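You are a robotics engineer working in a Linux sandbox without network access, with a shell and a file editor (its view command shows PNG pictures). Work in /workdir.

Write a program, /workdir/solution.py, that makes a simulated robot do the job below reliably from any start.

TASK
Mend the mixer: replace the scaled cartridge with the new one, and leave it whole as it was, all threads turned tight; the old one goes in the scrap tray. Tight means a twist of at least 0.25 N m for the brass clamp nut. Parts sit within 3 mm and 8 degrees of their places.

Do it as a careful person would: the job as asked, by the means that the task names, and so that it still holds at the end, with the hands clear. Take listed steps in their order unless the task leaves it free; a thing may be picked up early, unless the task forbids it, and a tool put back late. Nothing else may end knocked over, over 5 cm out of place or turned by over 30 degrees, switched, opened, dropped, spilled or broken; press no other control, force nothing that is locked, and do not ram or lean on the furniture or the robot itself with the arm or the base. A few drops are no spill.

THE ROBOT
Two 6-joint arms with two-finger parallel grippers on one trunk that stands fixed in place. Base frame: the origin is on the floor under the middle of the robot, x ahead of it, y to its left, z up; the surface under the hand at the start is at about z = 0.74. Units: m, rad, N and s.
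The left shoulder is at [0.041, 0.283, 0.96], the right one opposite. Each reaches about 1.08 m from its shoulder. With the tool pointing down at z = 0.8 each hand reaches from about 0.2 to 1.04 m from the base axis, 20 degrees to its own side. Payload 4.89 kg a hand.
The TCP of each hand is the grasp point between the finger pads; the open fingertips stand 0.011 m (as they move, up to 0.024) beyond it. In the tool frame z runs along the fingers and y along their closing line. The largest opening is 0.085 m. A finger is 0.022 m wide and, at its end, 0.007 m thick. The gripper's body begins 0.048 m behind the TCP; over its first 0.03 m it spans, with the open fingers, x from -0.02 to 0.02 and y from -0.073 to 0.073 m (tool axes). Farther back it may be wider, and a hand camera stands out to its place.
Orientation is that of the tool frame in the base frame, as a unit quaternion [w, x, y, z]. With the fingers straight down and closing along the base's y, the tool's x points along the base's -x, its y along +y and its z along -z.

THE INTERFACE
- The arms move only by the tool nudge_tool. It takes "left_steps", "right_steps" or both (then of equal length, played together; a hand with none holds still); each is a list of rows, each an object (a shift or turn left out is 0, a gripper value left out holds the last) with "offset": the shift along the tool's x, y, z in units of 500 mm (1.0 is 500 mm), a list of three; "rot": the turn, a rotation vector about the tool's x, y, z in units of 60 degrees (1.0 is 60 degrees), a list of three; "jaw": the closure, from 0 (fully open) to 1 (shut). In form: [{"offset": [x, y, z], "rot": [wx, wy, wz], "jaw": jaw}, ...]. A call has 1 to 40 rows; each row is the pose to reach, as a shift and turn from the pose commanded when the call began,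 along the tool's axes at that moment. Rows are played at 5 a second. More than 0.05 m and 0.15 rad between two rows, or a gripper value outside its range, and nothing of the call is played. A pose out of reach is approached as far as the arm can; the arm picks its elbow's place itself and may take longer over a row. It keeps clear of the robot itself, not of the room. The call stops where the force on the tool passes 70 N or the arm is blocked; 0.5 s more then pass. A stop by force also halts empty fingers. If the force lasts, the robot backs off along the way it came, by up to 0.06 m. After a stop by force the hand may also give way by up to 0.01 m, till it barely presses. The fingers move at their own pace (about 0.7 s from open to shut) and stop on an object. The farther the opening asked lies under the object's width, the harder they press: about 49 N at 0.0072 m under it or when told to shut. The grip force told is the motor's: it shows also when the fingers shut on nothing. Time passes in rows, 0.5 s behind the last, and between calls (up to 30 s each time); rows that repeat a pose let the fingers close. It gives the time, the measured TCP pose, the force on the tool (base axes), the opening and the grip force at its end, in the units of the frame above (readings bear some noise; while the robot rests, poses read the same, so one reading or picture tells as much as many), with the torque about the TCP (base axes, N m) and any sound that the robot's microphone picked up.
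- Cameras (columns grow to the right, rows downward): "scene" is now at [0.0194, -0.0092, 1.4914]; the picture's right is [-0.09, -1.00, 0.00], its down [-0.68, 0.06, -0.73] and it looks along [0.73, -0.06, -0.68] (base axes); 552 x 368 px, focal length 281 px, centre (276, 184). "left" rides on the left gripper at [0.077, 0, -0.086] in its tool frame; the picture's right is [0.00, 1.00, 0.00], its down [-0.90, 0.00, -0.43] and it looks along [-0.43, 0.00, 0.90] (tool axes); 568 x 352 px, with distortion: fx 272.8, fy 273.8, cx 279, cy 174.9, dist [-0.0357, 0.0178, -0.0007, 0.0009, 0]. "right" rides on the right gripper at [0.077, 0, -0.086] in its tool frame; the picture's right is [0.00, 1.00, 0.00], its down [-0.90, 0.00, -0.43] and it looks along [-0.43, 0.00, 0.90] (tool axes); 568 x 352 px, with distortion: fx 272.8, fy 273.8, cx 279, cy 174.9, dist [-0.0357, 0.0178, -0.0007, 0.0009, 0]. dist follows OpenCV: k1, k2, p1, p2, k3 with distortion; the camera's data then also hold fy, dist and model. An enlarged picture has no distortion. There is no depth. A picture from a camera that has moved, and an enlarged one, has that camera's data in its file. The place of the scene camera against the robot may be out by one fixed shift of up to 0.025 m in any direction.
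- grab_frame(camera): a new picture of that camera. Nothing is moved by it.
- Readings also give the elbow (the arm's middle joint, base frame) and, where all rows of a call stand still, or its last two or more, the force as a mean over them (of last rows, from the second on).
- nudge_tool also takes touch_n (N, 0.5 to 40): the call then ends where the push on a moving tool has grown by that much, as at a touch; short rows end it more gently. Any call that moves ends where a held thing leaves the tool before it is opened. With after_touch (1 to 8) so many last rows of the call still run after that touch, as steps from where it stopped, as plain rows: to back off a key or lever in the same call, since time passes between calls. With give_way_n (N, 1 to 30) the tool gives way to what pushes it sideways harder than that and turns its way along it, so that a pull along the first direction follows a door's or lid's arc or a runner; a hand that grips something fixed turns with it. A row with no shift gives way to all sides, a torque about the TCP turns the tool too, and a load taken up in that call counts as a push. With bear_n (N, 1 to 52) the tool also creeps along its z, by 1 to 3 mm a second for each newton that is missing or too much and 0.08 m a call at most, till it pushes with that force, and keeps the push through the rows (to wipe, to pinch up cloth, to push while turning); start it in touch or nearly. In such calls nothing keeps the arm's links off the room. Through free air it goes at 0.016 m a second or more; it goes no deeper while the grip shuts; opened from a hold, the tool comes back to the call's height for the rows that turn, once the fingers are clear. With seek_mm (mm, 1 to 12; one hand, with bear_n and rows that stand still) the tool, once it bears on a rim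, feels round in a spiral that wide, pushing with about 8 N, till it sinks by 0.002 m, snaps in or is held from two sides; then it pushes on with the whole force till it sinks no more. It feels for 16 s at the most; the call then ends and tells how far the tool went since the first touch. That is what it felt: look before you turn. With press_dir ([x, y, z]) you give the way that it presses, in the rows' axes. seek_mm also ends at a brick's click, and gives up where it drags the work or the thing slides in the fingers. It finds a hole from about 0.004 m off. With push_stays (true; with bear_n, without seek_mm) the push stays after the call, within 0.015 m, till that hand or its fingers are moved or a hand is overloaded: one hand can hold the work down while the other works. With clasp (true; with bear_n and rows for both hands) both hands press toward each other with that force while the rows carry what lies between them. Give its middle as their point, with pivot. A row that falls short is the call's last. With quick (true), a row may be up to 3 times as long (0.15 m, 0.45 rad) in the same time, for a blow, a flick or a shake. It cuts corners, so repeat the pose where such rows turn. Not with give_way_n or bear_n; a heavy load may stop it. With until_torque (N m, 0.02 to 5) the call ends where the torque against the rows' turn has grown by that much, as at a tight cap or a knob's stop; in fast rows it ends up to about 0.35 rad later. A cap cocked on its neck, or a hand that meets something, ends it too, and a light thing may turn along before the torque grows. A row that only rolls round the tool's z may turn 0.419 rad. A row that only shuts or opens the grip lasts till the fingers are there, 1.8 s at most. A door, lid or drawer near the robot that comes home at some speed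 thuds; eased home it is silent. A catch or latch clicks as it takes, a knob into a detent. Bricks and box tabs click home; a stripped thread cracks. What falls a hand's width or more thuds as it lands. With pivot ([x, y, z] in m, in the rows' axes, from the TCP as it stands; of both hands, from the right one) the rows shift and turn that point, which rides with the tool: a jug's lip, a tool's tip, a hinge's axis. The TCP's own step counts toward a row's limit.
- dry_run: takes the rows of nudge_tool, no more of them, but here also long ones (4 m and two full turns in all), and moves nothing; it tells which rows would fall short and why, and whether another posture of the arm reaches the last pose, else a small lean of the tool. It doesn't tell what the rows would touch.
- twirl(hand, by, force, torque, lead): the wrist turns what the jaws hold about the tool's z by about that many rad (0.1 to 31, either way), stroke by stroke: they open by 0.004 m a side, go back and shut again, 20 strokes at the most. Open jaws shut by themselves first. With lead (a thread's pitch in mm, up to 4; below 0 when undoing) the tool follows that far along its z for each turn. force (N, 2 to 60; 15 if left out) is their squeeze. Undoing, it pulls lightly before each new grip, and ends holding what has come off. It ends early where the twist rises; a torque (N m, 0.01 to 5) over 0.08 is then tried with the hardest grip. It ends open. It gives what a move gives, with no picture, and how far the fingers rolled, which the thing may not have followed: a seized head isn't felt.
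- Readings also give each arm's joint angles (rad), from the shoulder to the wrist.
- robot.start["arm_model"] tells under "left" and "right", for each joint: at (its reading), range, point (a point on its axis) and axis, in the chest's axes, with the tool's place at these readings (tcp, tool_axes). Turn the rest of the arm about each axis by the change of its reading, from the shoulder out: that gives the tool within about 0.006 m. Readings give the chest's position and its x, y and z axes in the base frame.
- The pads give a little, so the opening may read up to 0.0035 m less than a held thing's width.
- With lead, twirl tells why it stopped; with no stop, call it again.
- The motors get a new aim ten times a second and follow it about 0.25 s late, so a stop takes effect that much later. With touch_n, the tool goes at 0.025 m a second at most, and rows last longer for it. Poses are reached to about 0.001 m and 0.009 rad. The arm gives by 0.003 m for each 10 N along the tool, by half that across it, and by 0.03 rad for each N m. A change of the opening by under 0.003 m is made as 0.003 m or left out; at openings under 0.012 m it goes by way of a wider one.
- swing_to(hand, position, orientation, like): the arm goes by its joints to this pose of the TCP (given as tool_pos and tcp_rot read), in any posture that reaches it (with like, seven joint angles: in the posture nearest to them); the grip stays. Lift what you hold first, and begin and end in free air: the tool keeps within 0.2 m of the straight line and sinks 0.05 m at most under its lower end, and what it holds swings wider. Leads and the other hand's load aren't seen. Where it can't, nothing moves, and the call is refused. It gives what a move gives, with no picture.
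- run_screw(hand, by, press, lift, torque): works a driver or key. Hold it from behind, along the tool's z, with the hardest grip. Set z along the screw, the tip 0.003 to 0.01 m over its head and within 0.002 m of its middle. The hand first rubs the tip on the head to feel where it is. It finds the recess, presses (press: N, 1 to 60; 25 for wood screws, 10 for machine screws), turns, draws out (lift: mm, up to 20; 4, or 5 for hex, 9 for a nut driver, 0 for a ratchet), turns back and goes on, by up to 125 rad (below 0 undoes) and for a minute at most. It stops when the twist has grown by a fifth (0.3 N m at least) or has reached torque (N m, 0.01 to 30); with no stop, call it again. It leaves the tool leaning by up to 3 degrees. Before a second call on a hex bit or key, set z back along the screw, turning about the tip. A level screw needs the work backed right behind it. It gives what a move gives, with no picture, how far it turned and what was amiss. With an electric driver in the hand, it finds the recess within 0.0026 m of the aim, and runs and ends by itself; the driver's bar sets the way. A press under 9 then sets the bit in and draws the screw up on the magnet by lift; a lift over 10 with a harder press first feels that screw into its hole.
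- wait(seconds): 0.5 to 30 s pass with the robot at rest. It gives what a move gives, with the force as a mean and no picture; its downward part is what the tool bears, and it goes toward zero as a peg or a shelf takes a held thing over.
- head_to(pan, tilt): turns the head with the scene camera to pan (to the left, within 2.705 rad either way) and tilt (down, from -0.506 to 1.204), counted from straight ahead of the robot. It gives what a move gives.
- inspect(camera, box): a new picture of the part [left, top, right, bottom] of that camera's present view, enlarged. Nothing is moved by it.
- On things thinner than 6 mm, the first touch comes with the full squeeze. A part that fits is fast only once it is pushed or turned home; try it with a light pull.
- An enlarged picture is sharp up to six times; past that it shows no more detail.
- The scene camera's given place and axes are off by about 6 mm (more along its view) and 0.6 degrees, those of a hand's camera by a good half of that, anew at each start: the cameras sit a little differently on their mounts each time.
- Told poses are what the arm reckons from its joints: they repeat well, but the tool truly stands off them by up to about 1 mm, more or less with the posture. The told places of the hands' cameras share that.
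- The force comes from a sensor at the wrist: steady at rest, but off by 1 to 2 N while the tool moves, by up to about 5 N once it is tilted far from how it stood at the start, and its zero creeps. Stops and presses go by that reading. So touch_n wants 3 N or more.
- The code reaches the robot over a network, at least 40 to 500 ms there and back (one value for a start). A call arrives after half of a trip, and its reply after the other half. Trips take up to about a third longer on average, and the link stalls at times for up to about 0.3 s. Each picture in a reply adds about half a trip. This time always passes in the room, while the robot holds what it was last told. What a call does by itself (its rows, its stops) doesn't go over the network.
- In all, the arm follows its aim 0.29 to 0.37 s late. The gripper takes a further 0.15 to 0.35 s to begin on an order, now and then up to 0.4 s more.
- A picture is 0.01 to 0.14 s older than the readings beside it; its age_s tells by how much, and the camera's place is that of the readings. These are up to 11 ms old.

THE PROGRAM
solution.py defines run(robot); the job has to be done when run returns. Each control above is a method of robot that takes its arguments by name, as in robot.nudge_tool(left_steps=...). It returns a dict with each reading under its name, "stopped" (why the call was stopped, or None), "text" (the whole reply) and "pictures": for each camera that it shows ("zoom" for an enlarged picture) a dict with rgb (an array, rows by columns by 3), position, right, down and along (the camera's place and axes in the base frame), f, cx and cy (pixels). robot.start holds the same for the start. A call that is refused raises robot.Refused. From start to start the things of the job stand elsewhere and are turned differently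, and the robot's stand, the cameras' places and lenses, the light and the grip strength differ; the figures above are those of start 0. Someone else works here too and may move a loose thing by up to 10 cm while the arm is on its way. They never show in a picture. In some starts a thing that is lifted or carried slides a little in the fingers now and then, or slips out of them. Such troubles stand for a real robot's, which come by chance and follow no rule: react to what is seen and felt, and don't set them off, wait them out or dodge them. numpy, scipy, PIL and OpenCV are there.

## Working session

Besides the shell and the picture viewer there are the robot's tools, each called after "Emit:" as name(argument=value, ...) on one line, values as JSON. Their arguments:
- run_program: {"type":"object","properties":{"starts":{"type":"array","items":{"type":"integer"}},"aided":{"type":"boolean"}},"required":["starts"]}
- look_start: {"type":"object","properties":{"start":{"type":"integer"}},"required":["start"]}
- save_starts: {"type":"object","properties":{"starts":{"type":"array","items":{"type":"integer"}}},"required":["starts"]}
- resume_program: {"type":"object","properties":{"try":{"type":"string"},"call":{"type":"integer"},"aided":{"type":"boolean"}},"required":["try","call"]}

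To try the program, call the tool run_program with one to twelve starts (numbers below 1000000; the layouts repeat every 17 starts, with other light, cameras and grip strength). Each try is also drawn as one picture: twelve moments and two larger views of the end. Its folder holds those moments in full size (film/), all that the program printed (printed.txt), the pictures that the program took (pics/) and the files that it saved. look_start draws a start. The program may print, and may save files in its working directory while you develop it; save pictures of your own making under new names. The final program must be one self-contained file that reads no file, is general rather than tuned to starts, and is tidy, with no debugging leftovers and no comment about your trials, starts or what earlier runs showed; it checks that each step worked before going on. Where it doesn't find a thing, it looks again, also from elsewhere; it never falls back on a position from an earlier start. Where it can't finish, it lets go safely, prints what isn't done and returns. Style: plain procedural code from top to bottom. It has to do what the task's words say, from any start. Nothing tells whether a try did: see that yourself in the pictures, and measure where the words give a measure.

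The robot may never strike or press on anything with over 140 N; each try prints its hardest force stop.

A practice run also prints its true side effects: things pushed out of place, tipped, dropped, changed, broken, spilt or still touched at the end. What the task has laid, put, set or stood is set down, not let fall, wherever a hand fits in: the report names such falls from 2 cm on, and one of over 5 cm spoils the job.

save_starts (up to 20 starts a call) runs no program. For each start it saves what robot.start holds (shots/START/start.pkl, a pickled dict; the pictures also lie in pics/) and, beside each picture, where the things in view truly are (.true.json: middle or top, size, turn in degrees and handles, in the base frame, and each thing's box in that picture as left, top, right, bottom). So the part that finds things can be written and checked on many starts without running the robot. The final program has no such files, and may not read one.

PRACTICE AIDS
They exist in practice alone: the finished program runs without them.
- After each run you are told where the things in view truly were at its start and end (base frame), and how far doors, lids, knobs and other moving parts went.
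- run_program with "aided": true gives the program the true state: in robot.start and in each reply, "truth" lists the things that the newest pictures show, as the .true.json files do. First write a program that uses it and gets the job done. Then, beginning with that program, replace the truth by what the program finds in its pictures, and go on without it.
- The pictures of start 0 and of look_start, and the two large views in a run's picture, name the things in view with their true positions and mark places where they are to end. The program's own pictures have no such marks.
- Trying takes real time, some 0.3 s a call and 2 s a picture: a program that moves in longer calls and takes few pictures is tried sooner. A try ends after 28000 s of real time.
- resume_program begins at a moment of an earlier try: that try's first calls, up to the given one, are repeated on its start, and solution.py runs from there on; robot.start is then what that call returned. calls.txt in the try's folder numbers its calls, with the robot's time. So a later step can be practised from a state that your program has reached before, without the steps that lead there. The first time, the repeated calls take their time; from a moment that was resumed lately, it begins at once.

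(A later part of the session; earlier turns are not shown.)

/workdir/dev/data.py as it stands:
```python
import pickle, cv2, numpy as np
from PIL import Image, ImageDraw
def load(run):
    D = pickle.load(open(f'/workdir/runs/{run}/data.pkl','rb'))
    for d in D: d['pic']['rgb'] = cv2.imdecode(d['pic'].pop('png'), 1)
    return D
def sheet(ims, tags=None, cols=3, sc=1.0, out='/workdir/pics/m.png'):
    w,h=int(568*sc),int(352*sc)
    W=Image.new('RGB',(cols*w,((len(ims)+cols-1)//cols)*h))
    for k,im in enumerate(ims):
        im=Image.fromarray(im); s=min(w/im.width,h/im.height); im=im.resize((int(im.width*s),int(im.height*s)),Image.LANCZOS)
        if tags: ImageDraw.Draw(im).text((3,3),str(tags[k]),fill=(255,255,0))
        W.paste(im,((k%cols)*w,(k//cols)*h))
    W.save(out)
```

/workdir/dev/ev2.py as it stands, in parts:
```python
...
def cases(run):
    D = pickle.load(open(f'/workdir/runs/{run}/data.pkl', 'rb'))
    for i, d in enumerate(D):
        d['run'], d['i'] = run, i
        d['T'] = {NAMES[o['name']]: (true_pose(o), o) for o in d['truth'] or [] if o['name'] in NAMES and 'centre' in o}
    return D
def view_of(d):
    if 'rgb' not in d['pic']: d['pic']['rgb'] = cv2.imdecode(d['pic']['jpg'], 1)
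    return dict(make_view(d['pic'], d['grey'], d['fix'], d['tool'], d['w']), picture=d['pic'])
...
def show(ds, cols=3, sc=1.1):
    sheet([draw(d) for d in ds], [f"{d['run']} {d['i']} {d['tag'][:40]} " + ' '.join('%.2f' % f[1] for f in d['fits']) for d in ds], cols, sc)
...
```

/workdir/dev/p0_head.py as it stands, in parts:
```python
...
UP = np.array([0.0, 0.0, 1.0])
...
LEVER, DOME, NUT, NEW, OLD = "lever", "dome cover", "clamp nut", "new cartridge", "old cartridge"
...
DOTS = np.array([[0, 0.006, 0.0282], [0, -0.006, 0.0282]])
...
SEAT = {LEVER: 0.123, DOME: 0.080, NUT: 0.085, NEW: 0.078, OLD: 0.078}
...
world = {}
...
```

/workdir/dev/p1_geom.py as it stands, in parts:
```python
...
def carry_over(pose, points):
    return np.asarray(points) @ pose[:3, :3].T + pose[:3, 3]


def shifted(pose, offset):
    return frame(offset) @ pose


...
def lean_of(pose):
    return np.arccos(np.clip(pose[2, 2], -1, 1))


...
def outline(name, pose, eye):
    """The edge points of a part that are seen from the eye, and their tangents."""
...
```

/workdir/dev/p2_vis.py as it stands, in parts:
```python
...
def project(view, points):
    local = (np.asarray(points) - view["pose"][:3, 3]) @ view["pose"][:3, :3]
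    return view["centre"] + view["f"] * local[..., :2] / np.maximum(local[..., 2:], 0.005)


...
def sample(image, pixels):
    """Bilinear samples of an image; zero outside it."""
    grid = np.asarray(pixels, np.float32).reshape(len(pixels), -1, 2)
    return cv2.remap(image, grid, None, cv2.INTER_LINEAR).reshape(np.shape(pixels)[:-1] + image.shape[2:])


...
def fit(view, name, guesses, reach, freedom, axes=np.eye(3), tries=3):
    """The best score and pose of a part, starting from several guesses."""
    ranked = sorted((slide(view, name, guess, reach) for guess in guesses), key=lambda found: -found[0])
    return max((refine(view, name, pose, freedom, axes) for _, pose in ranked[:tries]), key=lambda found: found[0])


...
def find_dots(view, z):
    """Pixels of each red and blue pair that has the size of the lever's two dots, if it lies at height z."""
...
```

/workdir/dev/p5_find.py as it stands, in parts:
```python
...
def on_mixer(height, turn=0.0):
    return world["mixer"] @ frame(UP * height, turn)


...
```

```bash
cd /workdir && cat dev/p6_job.py; cat dev/dbg.py; cat dev/sum.sh
```

```text
# ---------------------------------------------------------------- loose parts

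def user_of(name):
    return "left" if name == OLD else "right"


def free_spots(name):
    """Places on the table with room for a part and the hand, the handiest first."""
    spots = carry_over(world["mixer"], [[x, y, 0.01] for x in np.arange(-0.25, 0.03, 0.03) for y in np.arange(-0.45, 0.3, 0.03)])
    others = list(world["fixtures"].values())
    others += [block for other, pose in world["places"].items() if other != name for block in part_blocks(other, pose)]
    spots = spots[distances(spots, others) > 0.095]
    spots = [np.r_[spot[:2], TABLE] for spot in spots
             if reaches(user_of(name), hand_frame([*spot[:2], TABLE + 0.17], 0), 0.02)]
    return sorted(spots, key=lambda spot: apart(spot, carry_over(world["mixer"], [0, -0.15, 0])))


def plan_landing(hand, name, grasp, tilt, spots):
    """A pose in which the held part can be put on one of the spots with the hand tilted so, or None."""
    for spot in spots[:25]:
        for turn in (0, 0.8, -0.8, 1.57, -1.57, 2.3, -2.3):
            tool = hand_frame(np.zeros(3), heading(hand, hand_frame(spot, 0)) + turn, tilt)
            lowest = carry_over(tool @ grasp, MODELS[name]["points"])[:, 2].min()
            tool = shifted(tool, spot - np.r_[middle(name, tool @ grasp)[:2], lowest])
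            way = [tool, backed(tool, 0.06), shifted(tool, UP * 0.09)]
            aside, height = clearance(hand, way, WIDTH[name] + 0.02)
            if all(reaches(hand, pose, 0.004) for pose in way) and aside > 0.006 and height > -0.004 and \
                    clearance(hand, [tool], WIDTH[name], (name, grasp))[0] > 0.006:
                return tool @ grasp
    return None


def grip_choices(name, pose):
    """Ways to take a part, the best first: (hand, yaw, tilt, tilt to put it down with or None if it can be used so)."""
    axis = pose[:3, 2]
    level = abs(axis[2]) > 0.99
    yaws = yaw_of(pose) + np.arange(24) * np.pi / 12 if level else np.arctan2(axis[1], axis[0]) + np.array([0, np.pi])
    choices = []
    for hand, yaw, tilt in itertools.product(SHOULDER, yaws, (0, 0.2, 0.36, 0.52, -0.25, -0.5, -0.8, -1.05)):
        pitch = np.arctan2(axis @ direction(yaw), axis[2])
        off_key = abs(wrap(yaw - yaw_of(pose))) if name in (LEVER, NEW) and level else 0
        cost = abs(tilt) + 0.1 * abs(wrap(yaw - heading(hand, hand_frame(pose[:3, 3], 0)))) + (hand != user_of(name))
        if name == LEVER and min(off_key, np.pi - off_key) > 0.3:
            continue
        if hand == user_of(name) and (tilt >= 0 if name == OLD else tilt == 0 and axis[2] > 0.99 and off_key < 0.3):
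            choices.append((cost + off_key, hand, yaw, tilt, None))
        choices.append((10 + cost, hand, yaw, tilt, tilt + pitch))
        if abs(pitch) > 2.2:
            choices.append((20 + cost, hand, yaw, tilt, tilt + wrap(pitch + np.pi / 2)))
        choices.append((30 + cost, hand, yaw, tilt, tilt))
    return [choice[1:] for choice in sorted(choices, key=lambda choice: choice[0])
            if choice[4] is None or -1.15 < choice[4] < 0.56]


def plan_grip(name, pose):
    """The hand, its pose and opening for taking a part, and where to put the part first if it can't be used as it lies."""
    spots = free_spots(name)
    for hand, yaw, tilt, final_tilt in grip_choices(name, pose):
        upright = pose[2, 2] > 0.99
        tool = hand_frame(carry_over(pose, UP * (GRIP[name] if upright and tilt == 0 else 0.025)), yaw, tilt)
        floor = min(carry_over(pose, MODELS[name]["points"])[:, 2].min(), ground(tool[:3, 3])[2])
        lift = max(0.0015 + floor - TABLE - clearance(hand, [tool], WIDTH[name])[1], 0)
        tool = shifted(tool, UP * lift)
        way = [backed(tool, back) for back in (0, 0.012, 0.025, 0.04)]
        if lift > 0.022 or not all(reaches(hand, step, 0.001) for step in way + [shifted(tool, UP * 0.04)]):
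            continue
        for gap, margin in ((min(WIDTH[name] + 0.035, OPEN), 0.006), (WIDTH[name] + 0.012, 0.003)):
            if clearance(hand, way, gap)[0] > margin:
                if final_tilt is None:
                    return hand, tool, gap, None
                del world["places"][name]
                landing = plan_landing(hand, name, np.linalg.inv(tool) @ pose, final_tilt, spots)
                world["places"][name] = pose
                if landing is not None:
                    return hand, tool, gap, landing
                break
    raise GiveUp(f"no hand can get at the {name} where it lies")


def set_down(hand, landing):
    """Put the held part down by touch so that it has this pose, draw the hand back and see that it lies there."""
    name, grasp = world["load"]
    planned = tool_for(landing, grasp)
    travel(hand, shifted(planned, UP * 0.03))
    if measure_grasp(hand):
        tool = tool_for(landing, world["load"][1])
        if abs(tilt_of(tool) - tilt_of(planned)) > 0.06 and reaches(hand, shifted(tool, UP * 0.03)):
            move(hand, shifted(tool, UP * 0.03))
    touched = feel_down(hand, 0.045)
    if not touched or held_pose(hand)[2, 3] > landing[2, 3] + 0.018:
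        raise Setback(f"the {name} didn't come down on the table")
    let_go(hand)
    move(hand, backed(tool_pose(hand), 0.06), 0.015)
    confirm(hand, name)


def confirm(hand, name):
    """Look at a loose part again and note its place; if it isn't there, it counts as lost."""
    before = world["places"].pop(name)
    world["lost_at"][name] = before[:3, 3]
    score, pose, view = examine(hand, name, before)
    if score > FOUND[name]:
        world["places"][name] = pose
        return view
    return None


def fetch(name):
    """Find a loose part, stand it up or bring it nearer if need be, and grip it ready for use."""
    for _ in range(20):
        if name not in world["places"]:
            search(name)
        pose = world["places"][name]
        hand, tool, gap, landing = plan_grip(name, pose)
        travel(hand, backed(tool, 0.06 if reaches(hand, backed(tool, 0.06)) else 0.04), gap)
        view = confirm(hand, name)
        if view is None:
            continue
        seen = world["places"][name]
        if name == NEW and landing is None and not key_in_sight(view, seen):
            world["places"][name] = seen @ frame(np.zeros(3), np.pi / 2)
            continue
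        offset = middle(name, seen) - middle(name, pose)
        turned = abs(wrap(yaw_of(seen) - yaw_of(pose))) if name in (LEVER, NEW) and landing is None else 0
        if np.linalg.norm(offset) > 0.004 or seen[:3, 2] @ pose[:3, 2] < 0.994 or turned > 0.12:
            continue
        if move(hand, shifted(tool, offset * [1, 1, 0]), 0.005, touch_n=7):
            raise Setback(f"the fingers met something on their way to the {name}")
        if name in (DOME, NUT) and landing is None:
            seen = frame(seen[:3, 3], yaw_of(tool))
        close_on(hand, name, seen)
        if landing is None:
            return
        set_down(hand, landing)
    raise GiveUp(f"the {name} couldn't be taken up")


def put_aside(hand):
    """Stand the held part on a free spot of the table."""
    name, grasp = world["load"]
    upright = np.arctan2(-grasp[0, 2], -grasp[2, 2])
    for tilt in (upright if -1.15 < upright < 0.56 else world["grip_tilt"], world["grip_tilt"]):
        landing = plan_landing(hand, name, grasp, tilt, free_spots(name))
        if landing is not None:
            return set_down(hand, landing)
    raise GiveUp(f"there is no room for the {name} on the table")


# ---------------------------------------------------------------- stripping the mixer

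def is_on_mixer(name):
    return name in world["places"] and apart(middle(name, world["places"][name]), world["mixer"][:3, 3]) < 0.015


def look_on_mixer(name):
    """Note a part that is on the mixer; gives how far it stands above its seat, or None if it isn't there."""
    hand = "right"
    travel(hand, hover(hand), OPEN)
    score, offset = measure_on_mixer(hand, name)
    if score < FOUND[name]:
        return None
    world["places"][name] = on_mixer(SEAT[name]) @ offset
    return offset[2, 3] + max(lean_of(offset) - 0.05, 0) * WIDTH[name]


def grip_on_mixer(hand, name, yaw, tilt):
    pose = frame(on_mixer(max(world["places"][name][2, 3] - world["mixer"][2, 3], SEAT[name]))[:3, 3], yaw_of(world["mixer"]))
    tool = hand_frame(carry_over(pose, UP * GRIP[name]), yaw, tilt)
    if np.linalg.norm(tool_pose(hand)[:3, 3] - tool[:3, 3]) > 0.01:
        travel(hand, backed(tool, 0.03), min(WIDTH[name] + 0.03, OPEN))
    if move(hand, tool, 0.005, touch_n=7):
        raise Setback(f"the fingers met something on their way to the {name}")
    settle(hand, tool)
    close_on(hand, name, frame(pose[:3, 3], yaw) if name in (DOME, NUT) else pose)


def pull_off(hand, name):
    start = tool_pose(hand)[2, 3]
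    for _ in range(9):
        nudge(hand, 0.003)
        if tool_pose(hand)[2, 3] > start + (0.012 if name in (OLD, NEW) else 0.004):
            return
    raise Setback(f"the {name} doesn't come off")


def unscrew(hand):
    """Undo the gripped nut stroke by stroke until a light pull lifts it."""
    for _ in range(12):
        roll(hand, -STROKE)
        start = tool_pose(hand)[2, 3]
        nudge(hand, 0.004)
        if tool_pose(hand)[2, 3] > start + 0.0025:
            return
        nudge(hand, -0.004)
        let_go(hand, 0.015)
        roll(hand, STROKE)
        close_on(hand, NUT, frame(world["places"][NUT][:3, 3], yaw_of(tool_pose(hand))))
    raise Setback("the clamp nut doesn't come off")


def take_off(hand, name):
    """Free a part from the mixer and lift it clear."""
    facing = heading(hand, hover(hand))
    if name == NUT:
        grip_on_mixer(hand, name, facing - STROKE / 2, 0)
        unscrew(hand)
    else:
        grip_on_mixer(hand, name, *((facing, 0.3) if name == OLD else (yaw_of(world["mixer"]), 0)))
        pull_off(hand, name)
    rise = 0.025 if name == OLD else hover(hand)[2, 3] - tool_pose(hand)[2, 3]
    move(hand, shifted(tool_pose(hand), UP * rise), 0.008)


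def strip(name):
    hand = "right"
    if not world["load"] and not is_on_mixer(name):
        search(name)
    elif not world["load"]:
        take_off(hand, name)
    if world["load"]:
        put_aside(hand)
    if name not in world["places"]:
        search(name)


def locate_tray(hand):
    """Look at the tray from above; if it isn't seen whole there, from other places."""
    near = world["tray"][:3, 3] if "tray" in world else carry_over(world["mixer"], [0, 0.25, 0])
    for back, height, aside in ((0.05, 0.2, 0), (0.1, 0.28, 0), (0.1, 0.3, 0.15), (0.1, 0.3, -0.15), (0.25, 0.32, 0)):
        facing = heading(hand, hand_frame(near, 0))
        tool = hand_frame(near - direction(facing) * back + [0, aside, height], facing, 0.3)
        if reaches(hand, tool, 0.005) and clearance(hand, [tool], opening(hand), world["load"])[0] > 0.02:
            travel(hand, tool)
            if find_tray(look(hand)):
                return
    raise GiveUp("the scrap tray isn't to be seen")


def scrap_old_cartridge():
    hand = "left"
    if is_on_mixer(OLD):
        take_off(hand, OLD)
    elif not world["load"]:
        fetch(OLD)
    locate_tray(hand)
    landing = plan_landing(hand, OLD, world["load"][1], world["grip_tilt"], [world["tray"][:3, 3]])
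    if landing is None:
        raise Setback("the old cartridge can't be put in the tray as it is held")
    set_down(hand, landing)
    if OLD not in world["places"]:
        search(OLD)
    locate_tray(hand)
    if apart(middle(OLD, world["places"][OLD]), world["tray"][:3, 3]) > 0.035:
        raise Setback("the old cartridge isn't in the tray")


# ---------------------------------------------------------------- building it up

def offer(hand, name):
    """Line the held part up over its seat and lower it until it touches; gives its height above the seat."""
    travel(hand, tool_for(on_mixer(hover(hand)[2, 3] - world["mixer"][2, 3] - GRIP[name]), frame([0, 0, GRIP[name]], 0, np.pi)))
    seen = measure_grasp(hand)
    grasp = world["load"][1]
    x, y, turn = DITHER[world["offers"][name] % len(DITHER)]
    world["offers"][name] += 1
    start = tool_for(on_mixer(ENTRY[name] + 0.006) @ frame([x, y, 0], turn), grasp)
    if not seen or abs(tilt_of(start)) > 0.2 or abs(grasp[2, 3] - GRIP[name]) > 0.007 or not reaches(hand, start):
        put_aside(hand)
        raise Setback(f"the {name} sat badly in the fingers")
    move(hand, start, 0.01)
    settle(hand, start)
    if not feel_down(hand, ENTRY[name] - SEAT[name] + 0.012):
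        raise Setback(f"the {name} met nothing at its seat")
    return held_pose(hand)[2, 3] - on_mixer(SEAT[name])[2, 3]


def press_from_above(hand, name):
    """Press on a part's top with the fingertips until it is home."""
    travel(hand, hover(hand), OPEN)
    play(hand, [np.eye(4)], {LEVER: 0.012, DOME: 0.03, NEW: 0.012}[name])
    top = on_mixer(SEAT[name] + min(MODELS[name]["height"], 0.042))[2, 3]
    if feel_down(hand, tool_pose(hand)[2, 3] - top - 0.016):
        push_down(hand, 48)
    move(hand, hover(hand), 0.005)


def is_home(name):
    """Seen at its seat, and, where it snaps on, last heard doing so."""
    above = look_on_mixer(name)
    if above is None:
        world["lost_at"][name] = world["places"].pop(name)[:3, 3]
        raise Setback(f"the {name} isn't on the mixer")
    return above < 0.0025 and (name in (NEW, NUT) or world["sounds"][-1:] == ["snap"])


def push_on(name):
    """Fit the new cartridge, the dome or the lever."""
    hand = "right"
    if not world["load"]:
        fetch(name)
    if offer(hand, name) > PLAY[name]:
        raise Setback(f"the {name} caught on an edge")
    world["sounds"].clear()
    push_down(hand, 18)
    if name == NEW and held_pose(hand)[2, 3] > on_mixer(SEAT[name] + 0.006)[2, 3]:
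        raise Setback("the new cartridge's key isn't in the notch")
    let_go(hand)
    move(hand, hand_frame(hover(hand)[:3, 3], yaw_of(tool_pose(hand))), 0.01)
    for _ in range(3):
        if is_home(name):
            return
        press_from_above(hand, name)
    if look_on_mixer(name) > 0.001:
        take_off(hand, name)
        raise Setback(f"the {name} didn't go home")


def screw_on_nut():
    hand = "right"
    if not world["load"]:
        fetch(NUT)
    if offer(hand, NUT) > PLAY[NUT]:
        raise Setback("the clamp nut caught on an edge")
    let_go(hand, 0.015)
    facing = heading(hand, hover(hand))
    move(hand, hand_frame(on_mixer(tool_pose(hand)[2, 3] - world["mixer"][2, 3])[:3, 3], facing + STROKE / 2))
    grip_on_mixer(hand, NUT, facing + STROKE / 2, 0)
    feel_down(hand, 0.005)
    for _ in range(12):
        if roll(hand, STROKE, 0.2, until_torque=0.25):
            break
        let_go(hand, 0.015)
        roll(hand, -STROKE)
        close_on(hand, NUT, frame(world["places"][NUT][:3, 3], yaw_of(tool_pose(hand))))
    twist = 0.0
    for _ in range(12):
        if twist < TIGHT and held_pose(hand)[2, 3] < on_mixer(SEAT[NUT] + 0.003)[2, 3]:
            play(hand, [frame(np.zeros(3), 0.04)] * 4)
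            twist = world["reading"][hand + "_torque"][2]
    let_go(hand)
    move(hand, hand_frame(hover(hand)[:3, 3], yaw_of(tool_pose(hand))), 0.01)
    if not is_home(NUT) or twist < TIGHT:
        take_off(hand, NUT)
        raise Setback("the clamp nut didn't come tight on its seat")


# ---------------------------------------------------------------- the job

def survey():
    hand = "right"
    find_mixer(hand)
    travel(hand, aim(hand, on_mixer(0)[:3, 3], 0.45, 0.3, yaw_of(world["mixer"])))
    view = look(hand)
    find_leaflet(view)
    find_tray(view)
    if NEW not in world["places"]:
        spot_in_view(hand, NEW, view)
    calibrate(hand)
    if NEW not in world["places"]:
        search(NEW)


def back_off():
    """After a setback: take the strain off, lift the hand clear, and see whether a lost part stayed on the mixer."""
    hand = world["busy"]
    tool = tool_pose(hand)
    at_mixer = apart(tool[:3, 3], world["mixer"][:3, 3]) < 0.06 if "mixer" in world else False
    clear = shifted(tool, UP * np.clip((hover(hand)[2, 3] if at_mixer else TABLE + 0.1) - tool[2, 3], 0, 0.1))
    move(hand, clear, 0.008)
    for name, point in list(world["lost_at"].items()):
        if not world["load"] and name not in world["places"] and apart(point, world["mixer"][:3, 3]) < 0.06:
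            look_on_mixer(name)


def persist(step, *arguments):
    for attempt in range(8):
        try:
            if attempt:
                back_off()
            return step(*arguments)
        except Setback as trouble:
            print("Trying again:", trouble)
    raise GiveUp("it went wrong too often")


def leave():
    """Put down whatever is held and take both hands clear."""
    if world["load"]:
        persist(put_aside, world["busy"])
    persist(rest, world["busy"])


def run(robot):
    world.clear()
    world.update(robot=robot, reading=robot.start, cameras={}, fixtures={}, places={}, lost_at={}, sounds=[],
                 offers=dict.fromkeys(SHAPES, 0), load=None, busy="right", rest_force=0.0)
    for hand in SHOULDER:
        picture = robot.start["pictures"][hand]
        height, width = picture["rgb"].shape[:2]
        lens = camera_of(picture, np.zeros(6))
        world["cameras"][hand] = dict(
            lens=lens, mount=np.linalg.inv(tool_pose(hand)) @ lens["pose"], size=np.array([width, height]),
            grey=np.median(picture["rgb"][:height // 2, width // 4:-width // 4], (0, 1)), correction=np.zeros(6))

    steps = [("find the mixer", survey),
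             ("take off the lever", strip, LEVER),
             ("take off the dome cover", strip, DOME),
             ("undo the clamp nut", strip, NUT),
             ("put the old cartridge in the scrap tray", scrap_old_cartridge),
             ("fit the new cartridge", push_on, NEW),
             ("tighten the clamp nut", screw_on_nut),
             ("fit the dome cover", push_on, DOME),
             ("fit the lever", push_on, LEVER)]
    try:
        while steps:
            persist(*steps[0][1:])
            print("Done:", steps.pop(0)[0])
    except GiveUp as reason:
        print(f"Stopped, as {reason}. Not done: " + "; ".join(step[0] for step in steps))
    try:
        leave()
    except GiveUp as reason:
        print(f"The hands aren't clear, as {reason}")

# ================= development hooks (not part of the final program)
import pickle, time, traceback, sys
np.set_printoptions(precision=4, suppress=True, linewidth=200)
_D = dict(data=[], truth={}, n=0, calls=0)
_NAMES = {'tap lever': LEVER, 'dome cover': DOME, 'brass clamp nut': NUT, 'new cartridge': NEW, 'scaled cartridge': OLD}
def _stack():
    f = sys._getframe(2); out = []
    while f and f.f_code.co_name not in ('persist', 'run'):
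        if not f.f_code.co_name.startswith(('_', '<')): out.append(f.f_code.co_name)
        f = f.f_back
    return '<'.join(out[:4])
class _Proxy:
    def __init__(s, r): s.r = r; s.start = r.start; s.Refused = r.Refused
    def nudge_tool(s, **k):
        r = s.r.nudge_tool(**k); h = 'left' if 'left_steps' in k else 'right'; _D['calls'] += 1
        old = world['reading']; world['reading'] = r; T = tool_pose(h); world['reading'] = old
        ex = [l for l in r['text'].split('\n') if not l.startswith(('t:', 'left_', 'right_', 'chest', 'head pan', 'right joints', 'left joints', 'truth', 'stopped'))]
        print(f"#{_D['calls']} [{r['t']:.0f}] {_stack()[5:]} {h[0]} {T[:3,3]} y{np.degrees(yaw_of(T)):.1f} t{np.degrees(tilt_of(T)):.1f} F{r[h+'_contact_force']} Tz{r[h+'_torque'][2]} w{r[h+'_grip_width']} {(r['stopped'] or '').split('hand):')[-1].split(';')[0][:70]} {' | '.join(ex)[:200]}")
        return r
    def inspect(s, **k):
        r = s.r.inspect(**k); h = k['camera']; _D['calls'] += 1
        for o in r.get('truth', []):
            if o['name'] in _NAMES and 'centre' in o: _D['truth'][_NAMES[o['name']]] = o
        pic = dict(r['pictures']['zoom']); pic['jpg'] = cv2.imencode('.jpg', pic.pop('rgb'), [1, 96])[1]
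        c = world['cameras'][h]
        _D['data'].append(dict(tag=_stack()[5:], call=_D['calls'], hand=h, pic=pic, truth=r.get('truth'), tool=tool_pose(h), w=opening(h), grey=c['grey'], fix=c['correction'].copy(), fits=[],
            world={k: pickle.loads(pickle.dumps(world.get(k))) for k in ('mixer', 'places', 'fixtures', 'load')}))
        return r
_fit = fit
def fit(view, name, guesses, *a, **k):
    s, T = _fit(view, name, guesses, *a, **k); o = _D['truth'].get(name)
    _D['data'][-1]['fits'].append((name, s, T))
    print(f"     fit#{len(_D['data'])-1} {_stack()} {name} s={s:.2f} p={T[:3,3]} yaw={np.degrees(yaw_of(T)):.1f} lean={np.degrees(lean_of(T)):.1f}", f"TRUE {o['centre']} z0={o['foot_top_z'][0]} yaw={np.degrees(wrap(np.radians(o['yaw']+90))):.0f} tilt={o['tilt']}" if o else '')
    return s, T
_offer = offer
def offer(hand, name):
    r = _offer(hand, name); g = world['load'][1]; print(f"     OFFER {name} above={r*1e3:.1f} grasp={g[:3,3]*1e3} tilt={np.degrees(np.arctan2(-g[0,2],-g[2,2])):.1f} spin={np.degrees(np.arctan2(g[1,0],g[1,1])):.1f}"); return r
_lom = look_on_mixer
def look_on_mixer(name):
    r = _lom(name); print(f"     ONMIXER {name} {r if r is None else round(r*1e3,2)} {world['sounds']}"); return r
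_cal = calibrate
def calibrate(hand):
    _cal(hand); print('     CAL', world['cameras'][hand]['correction'], world['mixer'][:3, 3], np.degrees(yaw_of(world['mixer'])), {k: v[0][:3, 3] for k, v in world['fixtures'].items() if k == 'leaflet'}, world.get('tray', np.eye(4))[:3, 3])
_run = run
def run(robot):
    try: _run(_Proxy(robot))
    except Exception: print('CRASH', traceback.format_exc())
    pickle.dump(_D['data'], open('data.pkl', 'wb'))
    print('END' + ' ' * 2500)
#!/bin/bash
for f in "$@"; do echo "== $f"; grep -E "Trying|Stopped|CRASH|Error|OFFER|ONMIXER|CAL|aren't clear|INJECT" $f/printed.txt | cut -c1-190; done
```

Emit:
resume_program(try="runs/017_start1", call=304, aided=true)

```text
start 1: the program ran to its end; ended at 527 s after 4 calls; force stops 0; side effects: mixer lever is still touched; picture: runs/018_start1/film.png
truly, at the start (base frame, m): new cartridge middle [0.765, -0.23, 0.773], turned 76.0 degrees; dome cover middle [0.7, -0.04, 0.841], turned -90.0 degrees; tap lever middle [0.668, -0.04, 0.881], turned -90.0 degrees; scrap tray top [0.76, 0.235, 0.744], turned -73.0 degrees; scrap tray middle [0.76, 0.235, 0.751], turned -73.0 degrees
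truly, at the end (base frame, m): new cartridge middle [0.699, -0.04, 0.851], turned -90.0 degrees; dome cover middle [0.7, -0.04, 0.841], turned -90.0 degrees; tap lever middle [0.668, -0.04, 0.883], turned -90.0 degrees; scaled cartridge middle [0.757, 0.235, 0.777], turned -68.0 degrees; scrap tray top [0.76, 0.235, 0.744], turned -73.0 degrees; leaflet middle [0.993, 0.045, 0.873], turned -87.0 degrees; scrap tray middle [0.76, 0.235, 0.751], turned -73.0 degrees
t: 510.1
 [0.6996, -0.0398, 0.9029] [1.6, 0.8, -0.7] 0.0461 "stopped in row 7 (right hand): the force on the tool changed by as much as was asked; the commanded pose now lies on the row's line, as far along as the tool got"
["stopped in row 7 (right hand): the force on the tool changed by as much as was asked; the commanded pose now lies on the row's line, as far along as the tool got"]
t: 524.3
 [0.7, -0.0399, 0.8874] [-1.2, 0.4, 0.5] 0.0461 'stopped in row 3 (right hand): it sank and bears again, or is held from two sides; the commanded pose is now the measured one'
['the right tool went since the first touch: [0.0006, 0.0007, 0.0]', 'stopped in row 3 (right hand): it sank and bears again, or is held from two sides; the commanded pose is now the measured one']
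t: 525.7
 [0.7, -0.0399, 0.8874] [-1.1, 0.0, 0.2] 0.0461 None
[]
t: 527.2
 [0.7001, -0.04, 0.8873] [-4.2, -0.7, 5.7] 0.0461 None
[]
[{'name': 'tap lever', 'centre': [0.668, -0.04, 0.883], 'size': [0.046, 0.111, 0.038], 'yaw': -90.0, 'tilt': 0, 'foot_top_z': [0.864, 0.902]}]
```

```bash
cd /workdir && cat dev/ev2.py; dev/sum.sh runs/017_start1 runs/017_start13; ls runs
```

```text
import sys, pickle, os, glob
from data import sheet
src = ''.join(open(f'/workdir/dev/{f}').read() for f in ('p0_head.py','p1_geom.py','p2_vis.py','p3_plan.py','p4_motion.py','p5_find.py','p6_job.py'))
exec(src)
np.set_printoptions(precision=2, suppress=True, linewidth=200)
NAMES = {'tap lever': LEVER, 'dome cover': DOME, 'brass clamp nut': NUT, 'new cartridge': NEW, 'scaled cartridge': OLD}
def true_pose(o):
    name = NAMES[o['name']]; a = np.radians(o['yaw'] - 90)
    c = np.array(o['centre']) - direction(a) * {LEVER: 0.0325, NEW: 0.0015, OLD: 0.0015}.get(name, 0); c[2] = o['foot_top_z'][0]
    return frame(c, a + np.pi)
def cases(run):
    D = pickle.load(open(f'/workdir/runs/{run}/data.pkl', 'rb'))
    for i, d in enumerate(D):
        d['run'], d['i'] = run, i
        d['T'] = {NAMES[o['name']]: (true_pose(o), o) for o in d['truth'] or [] if o['name'] in NAMES and 'centre' in o}
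    return D
def view_of(d):
    if 'rgb' not in d['pic']: d['pic']['rgb'] = cv2.imdecode(d['pic']['jpg'], 1)
    return dict(make_view(d['pic'], d['grey'], d['fix'], d['tool'], d['w']), picture=d['pic'])
def draw(d, fits=None, sc=2):
    v = view_of(d); im = np.clip(d['pic']['rgb'] * (130 / d['grey']), 0, 255).astype('u1')
    im = cv2.resize(im, None, fx=sc, fy=sc, interpolation=cv2.INTER_CUBIC)
    for name, s, T in (d['fits'][-1:] if fits is None else fits):
        for u in image_outline(v, name, T)[1]: cv2.circle(im, tuple(np.round((u + .5) * sc - .5).astype(int).tolist()), max(1, sc // 2 + (sc == 2)) , (0, 255, 0), -1)
    return im
def show(ds, cols=3, sc=1.1):
    sheet([draw(d) for d in ds], [f"{d['run']} {d['i']} {d['tag'][:40]} " + ' '.join('%.2f' % f[1] for f in d['fits']) for d in ds], cols, sc)
if __name__ == '__main__':
    ds = []
    for a in sys.argv[1:]:
        run, ids = a.split(':'); D = cases(run); ds += [D[int(i)] for i in ids.split(',')]
    show(ds, *((2, 1.4) if len(ds) <= 4 else (3, 1.1) if len(ds) <= 9 else (4, 0.85)))
== runs/017_start1
     CAL [-0.001   0.0021  0.0055  0.0154  0.0021  0.0015] [ 0.7002 -0.0403  0.7397] -0.40567089644201376 {'leaflet': array([1.0162, 0.0439, 0.8608])} [0.7593 0.2353 0.744 ]
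     OFFER new cartridge above=8.5 grasp=[-1.1671 -0.2822 44.1272] tilt=0.6 spin=1.2
     ONMIXER new cartridge 2.58 []
     ONMIXER new cartridge 0.22 []
Trying again: the clamp nut sat badly in the fingers
     OFFER clamp nut above=6.3 grasp=[ 0.1127  0.1313 23.2172] tilt=0.9 spin=-0.6
     ONMIXER clamp nut -0.0 []
     OFFER dome cover above=0.9 grasp=[-0.82   -0.0735 27.8089] tilt=0.6 spin=0.1
     ONMIXER dome cover 1.19 ['snap']
     OFFER lever above=16.1 grasp=[-2.1606 -0.1287 24.1824] tilt=-0.5 spin=-0.7
Trying again: the lever caught on an edge
     OFFER lever above=16.4 grasp=[-1.9385 -0.3041 23.6747] tilt=-0.7 spin=-0.9
Trying again: the lever caught on an edge
     OFFER lever above=1.2 grasp=[-1.8535  0.0322 23.7572] tilt=-0.6 spin=-0.8
     ONMIXER lever 1.47 []
     ONMIXER lever 0.12 ['snap']
== runs/017_start13
     CAL [-0.0028  0.0002  0.0036  0.0041  0.0044  0.    ] [ 0.85   -0.0902  0.7402] -0.08419425354294327 {'leaflet': array([ 1.1799, -0.1043,  0.8608])} [0.8765 0.1506 0.744 ]
     OFFER new cartridge above=8.8 grasp=[-0.6626 -0.1657 44.7017] tilt=0.6 spin=-4.2
     ONMIXER new cartridge 3.67 []
Trying again: stopped in row 3 (right hand): the held thing left the tool; the commanded pose is now the measured one
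     OFFER new cartridge above=9.1 grasp=[-2.0393  0.0041 49.2219] tilt=1.1 spin=-0.7
     ONMIXER new cartridge 2.36 []
     OFFER clamp nut above=8.1 grasp=[-0.103   0.1005 24.2522] tilt=0.7 spin=-0.1
     ONMIXER clamp nut 1.3 []
     OFFER dome cover above=0.4 grasp=[-0.0225 -0.0483 28.021 ] tilt=-0.0 spin=0.0
     ONMIXER dome cover -0.25 ['snap']
     OFFER lever above=-0.2 grasp=[-1.3552  0.23   24.223 ] tilt=-0.6 spin=-1.2
     ONMIXER lever 0.87 []
     ONMIXER lever 0.01 ['snap']
002_start0
003_start0
004_start0
005_start0
006_start0
007_start0
008_start0
009_start0
010_start0
011_start0
012_start0
013_start0
014_start1
014_start7
015_start1
015_start7
016_start10
016_start11
016_start12
016_start3
016_start4
016_start5
016_start8
016_start9
017_start1
017_start13
018_start1
```

```bash
cd /workdir/dev && cat > t_on.py <<'E'
from ev2 import *
ds=[]
for run in ('017_start1','017_start13'):
    for d in cases(run):
        if 'measure_on_mixer' in d['tag']:
            name=d['fits'][-1][0]; mixer=d['world']['mixer']; world['mixer']=mixer
            seat=on_mixer(SEAT[name]); v=view_of(d)
            out=[]
            for rim in (0, 0.095):
                def image_outline(view, name, pose):
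                    points, tangents = outline(name, pose, view["pose"][:3, 3])
                    pixels = project(view, points)
                    along = project(view, points + tangents * 1e-4) - pixels
                    normals = along[:, ::-1] * [1, -1] / (np.linalg.norm(along, axis=1, keepdims=True) + 1e-9)
                    free = (sample(view["free"], pixels) > 0.99) & (points[:,2] > mixer[2,3] + rim*(name==NEW))
                    return points[free], pixels[free], normals[free], free.mean()
                import ev2; ev2.image_outline=image_outline
                guesses = [shifted(seat, UP * rise) for rise in (0, 0.004, 0.008, 0.013, 0.02)]
                score, pose = fit(v, name, guesses, 0.001, np.array([0.0005, 0.0005, 0.005, 0.02, 0.02, 0.1]), tries=5)
                o=np.linalg.inv(seat)@pose
                out.append(f"{score:.2f} {o[:3,3]*1e3} {np.degrees(lean_of(o)):.1f}")
            d['fits'].append((name,score,pose))
            print(run,d['i'],name,out, d['T'].get(name,(0,{}))[1].get('foot_top_z'))
            ds.append(d)
show(ds[:12],4,0.85)
E
python t_on.py
```

```text
017_start1 26 new cartridge ['0.62 [-1.23  0.27  2.59] 0.2', '0.59 [-1.23  0.09  2.39] 0.1'] [0.818, 0.884]
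017_start1 27 new cartridge ['0.61 [-0.46 -0.85  0.2 ] 0.7', '0.58 [-1.13 -0.29  2.37] 0.1'] [0.818, 0.884]
017_start1 34 clamp nut ['0.59 [-2.35 -0.25  1.25] 2.1', '0.59 [-2.35 -0.25  1.25] 2.1'] [0.825, 0.857]
017_start1 37 dome cover ['0.49 [-0.44 -0.55  1.26] 1.2', '0.49 [-0.44 -0.55  1.26] 1.2'] [0.82, 0.862]
017_start1 42 lever ['0.68 [-0.26  0.02  1.46] 0.3', '0.68 [-0.26  0.02  1.46] 0.3'] [0.864, 0.901]
017_start1 43 lever ['0.66 [-0.33  0.14  0.11] 0.3', '0.66 [-0.33  0.14  0.11] 0.3'] [0.863, 0.9]
017_start13 30 new cartridge ['0.57 [-0.63  0.04  3.69] 1.1', '0.54 [-0.74  0.06  3.23] 0.7'] [0.818, 0.884]
017_start13 33 new cartridge ['0.58 [-0.18 -0.68  0.15] 0.4', '0.55 [-0.59 -0.48  0.99] 0.3'] [0.818, 0.884]
017_start13 36 clamp nut ['0.59 [-2.07 -0.38  1.24] 2.0', '0.59 [-2.07 -0.38  1.24] 2.0'] [0.825, 0.857]
017_start13 39 dome cover ['0.48 [-0.62 -0.59 -0.24] 0.6', '0.48 [-0.62 -0.59 -0.24] 0.6'] [0.82, 0.862]
017_start13 42 lever ['0.59 [-0.64  0.14  1.5 ] 0.1', '0.59 [-0.64  0.14  1.5 ] 0.1'] [0.864, 0.902]
017_start13 43 lever ['0.60 [ 0.02 -0.13  0.06] 0.0', '0.60 [ 0.02 -0.13  0.06] 0.0'] [0.863, 0.9]
```

View /workdir/pics/m.png

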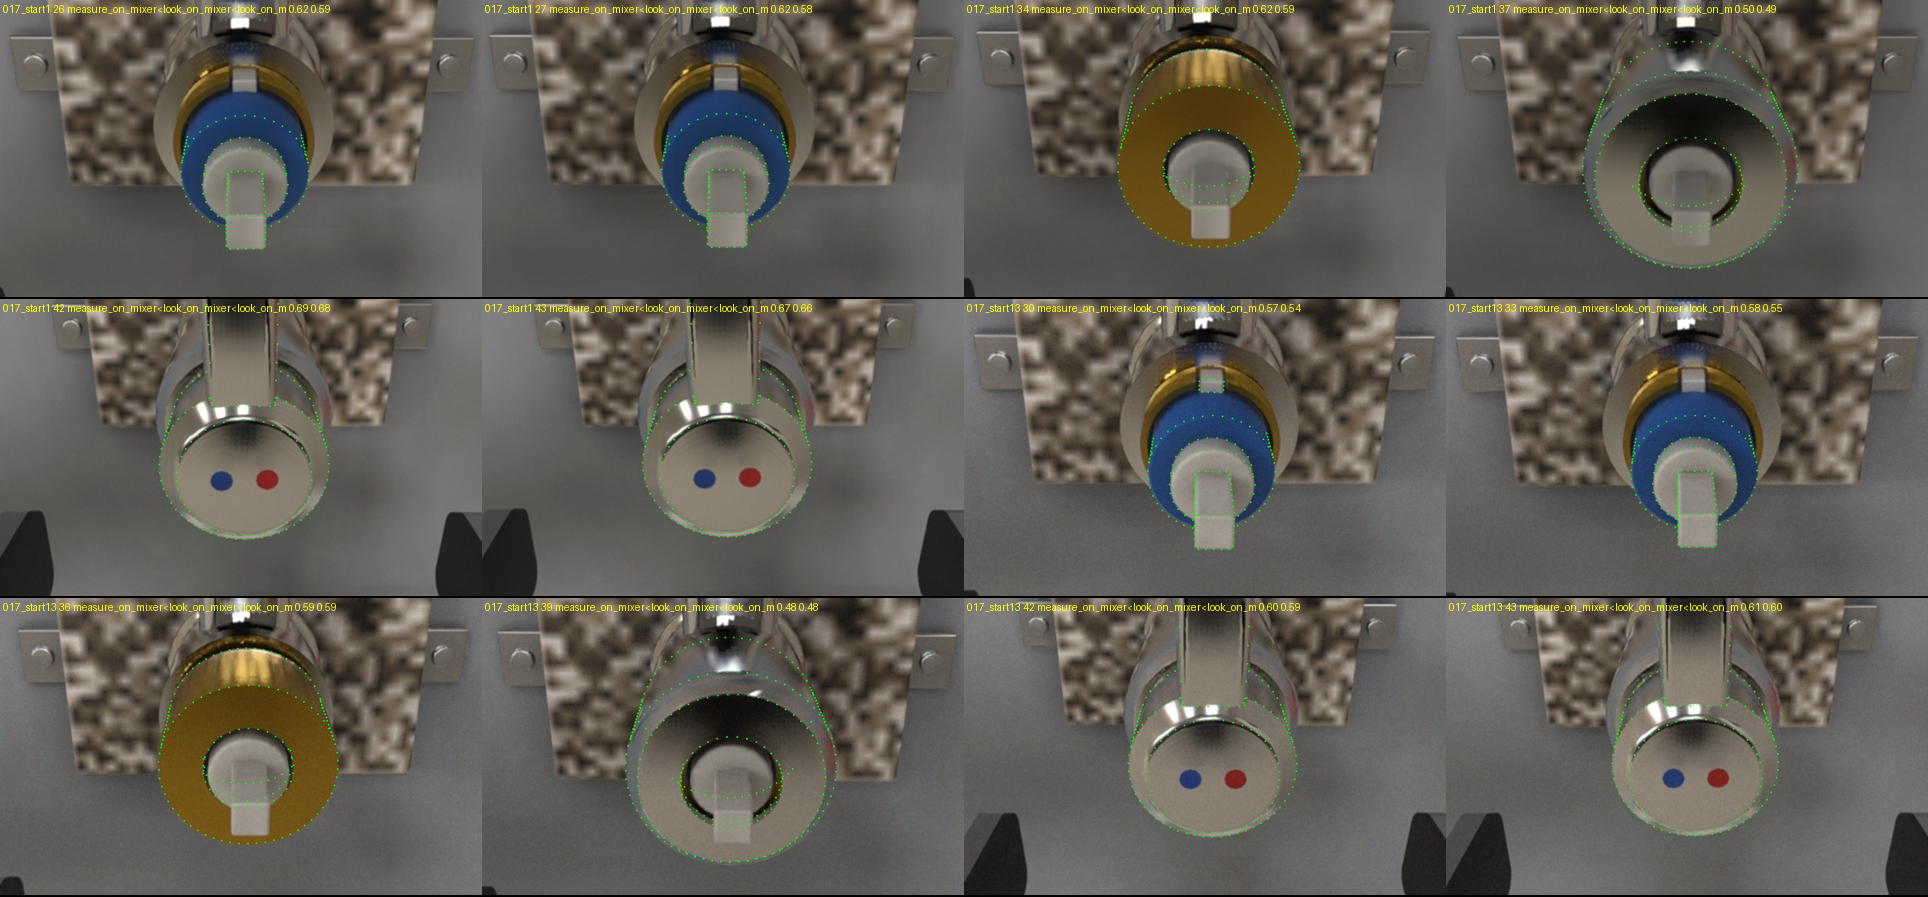

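```bash
cd /workdir/dev && cat > t_dots.py <<'E'
from ev2 import *
for run in ('017_start1','017_start13'):
    for d in cases(run):
        if ('measure_grasp' in d['tag'] or 'measure_on' in d['tag'] or 'confirm' in d['tag']) and d['fits'][-1][0]==LEVER:
            v=view_of(d); pose=d['fits'][-1][2]
            z=carry_over(pose,DOTS)[0,2]
            dots=find_dots(v,z)
            g=np.linalg.inv(d['tool'])@pose
            if not dots: print(run,d['i'],'no dots'); continue
            r=least_squares(lambda s:(project(v,carry_over(pose,DOTS)+s)-dots[0]).ravel(),np.zeros(3),x_scale=0.001)
            g2=np.linalg.inv(d['tool'])@shifted(pose,r.x)
            print(run,d['i'],d['tag'][:30],g[:3,3]*1e3,g2[:3,3]*1e3,r.x*1e3,round(r.cost,2), shifted(pose,r.x)[2,3].round(4))
E
python t_dots.py; grep -n "slipped\|left the tool" ../runs/01[456]*/printed.txt | cut -c1-260
```

```text
017_start1 10 measure_grasp<set_down<put_asi [-0.7   0.02 23.74] [-0.68  0.   23.56] [-0.02 -0.02  0.19] 0.04 0.7702
017_start1 11 examine<confirm<set_down [ 0.64 -0.3  83.38] [ 0.6  -0.21 83.75] [ 0.03  0.09 -0.37] 0.08 0.7396
017_start1 38 examine<confirm<fetch [ 0.52 -0.24 84.18] [ 0.48 -0.12 84.58] [ 0.03  0.12 -0.4 ] 0.07 0.7396
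017_start1 39 measure_grasp<offer<offer [-2.16 -0.13 24.18] [-1.9  -0.11 23.75] [-0.26  0.02  0.44] 0.06 0.9064
017_start1 40 measure_grasp<offer<offer [-1.94 -0.3  23.67] [-1.6  -0.27 23.16] [-0.33  0.04  0.51] 0.01 0.9069
017_start1 41 measure_grasp<offer<offer [-1.85  0.03 23.76] [-1.62  0.05 23.29] [-0.23  0.02  0.47] 0.01 0.9062
017_start1 42 measure_on_mixer<look_on_mixer [-0.12  0.16 66.22] [-0.13  0.27 66.26] [ 0.01  0.1  -0.03] 0.37 0.8641
017_start1 43 measure_on_mixer<look_on_mixer [-0.25 -0.12 66.68] [-0.16 -0.06 66.54] [-0.09  0.06  0.14] 0.35 0.863
017_start13 13 measure_grasp<set_down<put_asi [-0.39 -0.31 25.36] [-0.15 -0.3  25.1 ] [-0.24  0.    0.26] 0.06 0.7698
017_start13 14 examine<confirm<set_down [-0.15 -0.04 84.35] [ 0.4   0.06 83.69] [-0.55  0.09  0.66] 0.0 0.7407
017_start13 40 examine<confirm<fetch [-0.11  0.42 84.37] [ 0.1   0.45 84.22] [-0.22  0.02  0.15] 0.1 0.7402
017_start13 41 measure_grasp<offer<offer [-1.36  0.23 24.22] [-0.3   0.23 22.79] [-1.05  0.01  1.43] 0.12 0.9079
017_start13 42 measure_on_mixer<look_on_mixer [ 0.2   0.41 66.09] [ 0.25  0.45 66.03] [-0.05  0.03  0.06] 0.28 0.8642
017_start13 43 measure_on_mixer<look_on_mixer [-0.23 -0.35 67.06] [-0.29 -0.33 67.28] [ 0.06  0.02 -0.22] 0.0 0.863
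../runs/016_start10/printed.txt:110:[211.2] go r [ 0.811  -0.1867  0.8951] yaw=49.5 tilt=-0.2 F=[0.1, 0.4, -0.4] Tz=0.0 w=0.0 stopped in row 4 (right hand): the held thing left the tool; the commanded pose is now the measured one
../runs/016_start10/printed.txt:112:stopped in row 4 (right hand): the held thing left the tool; the commanded pose is now the measured one
../runs/016_start12/printed.txt:136:[230.5] go r [ 0.661  -0.1682  0.9158] yaw=44.5 tilt=0.1 F=[0.2, -0.3, -0.2] Tz=-0.01 w=0.0032 stopped in row 7 (right hand): the held thing left the tool; the commanded pose is now the measured one
../runs/016_start12/printed.txt:138:stopped in row 7 (right hand): the held thing left the tool; the commanded pose is now the measured one
../runs/016_start3/printed.txt:171:[301.1] go r [ 0.7484 -0.3804  0.9035] yaw=-0.1 tilt=0.2 F=[0.2, -0.6, -0.3] Tz=0.01 w=0.0032 stopped in row 5 (right hand): the held thing left the tool; the commanded pose is now the measured one
../runs/016_start3/printed.txt:172:stopped in row 5 (right hand): the held thing left the tool; the commanded pose is now the measured one
../runs/016_start5/printed.txt:172:[335.7] go r [ 0.6997 -0.3802  0.9109] yaw=0.0 tilt=0.0 F=[0.0, -0.1, -0.3] Tz=-0.01 w=0.0258 stopped in row 5 (right hand): the held thing left the tool; the commanded pose is now the measured one
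../runs/016_start5/printed.txt:173:stopped in row 5 (right hand): the held thing left the tool; the commanded pose is now the measured one
```

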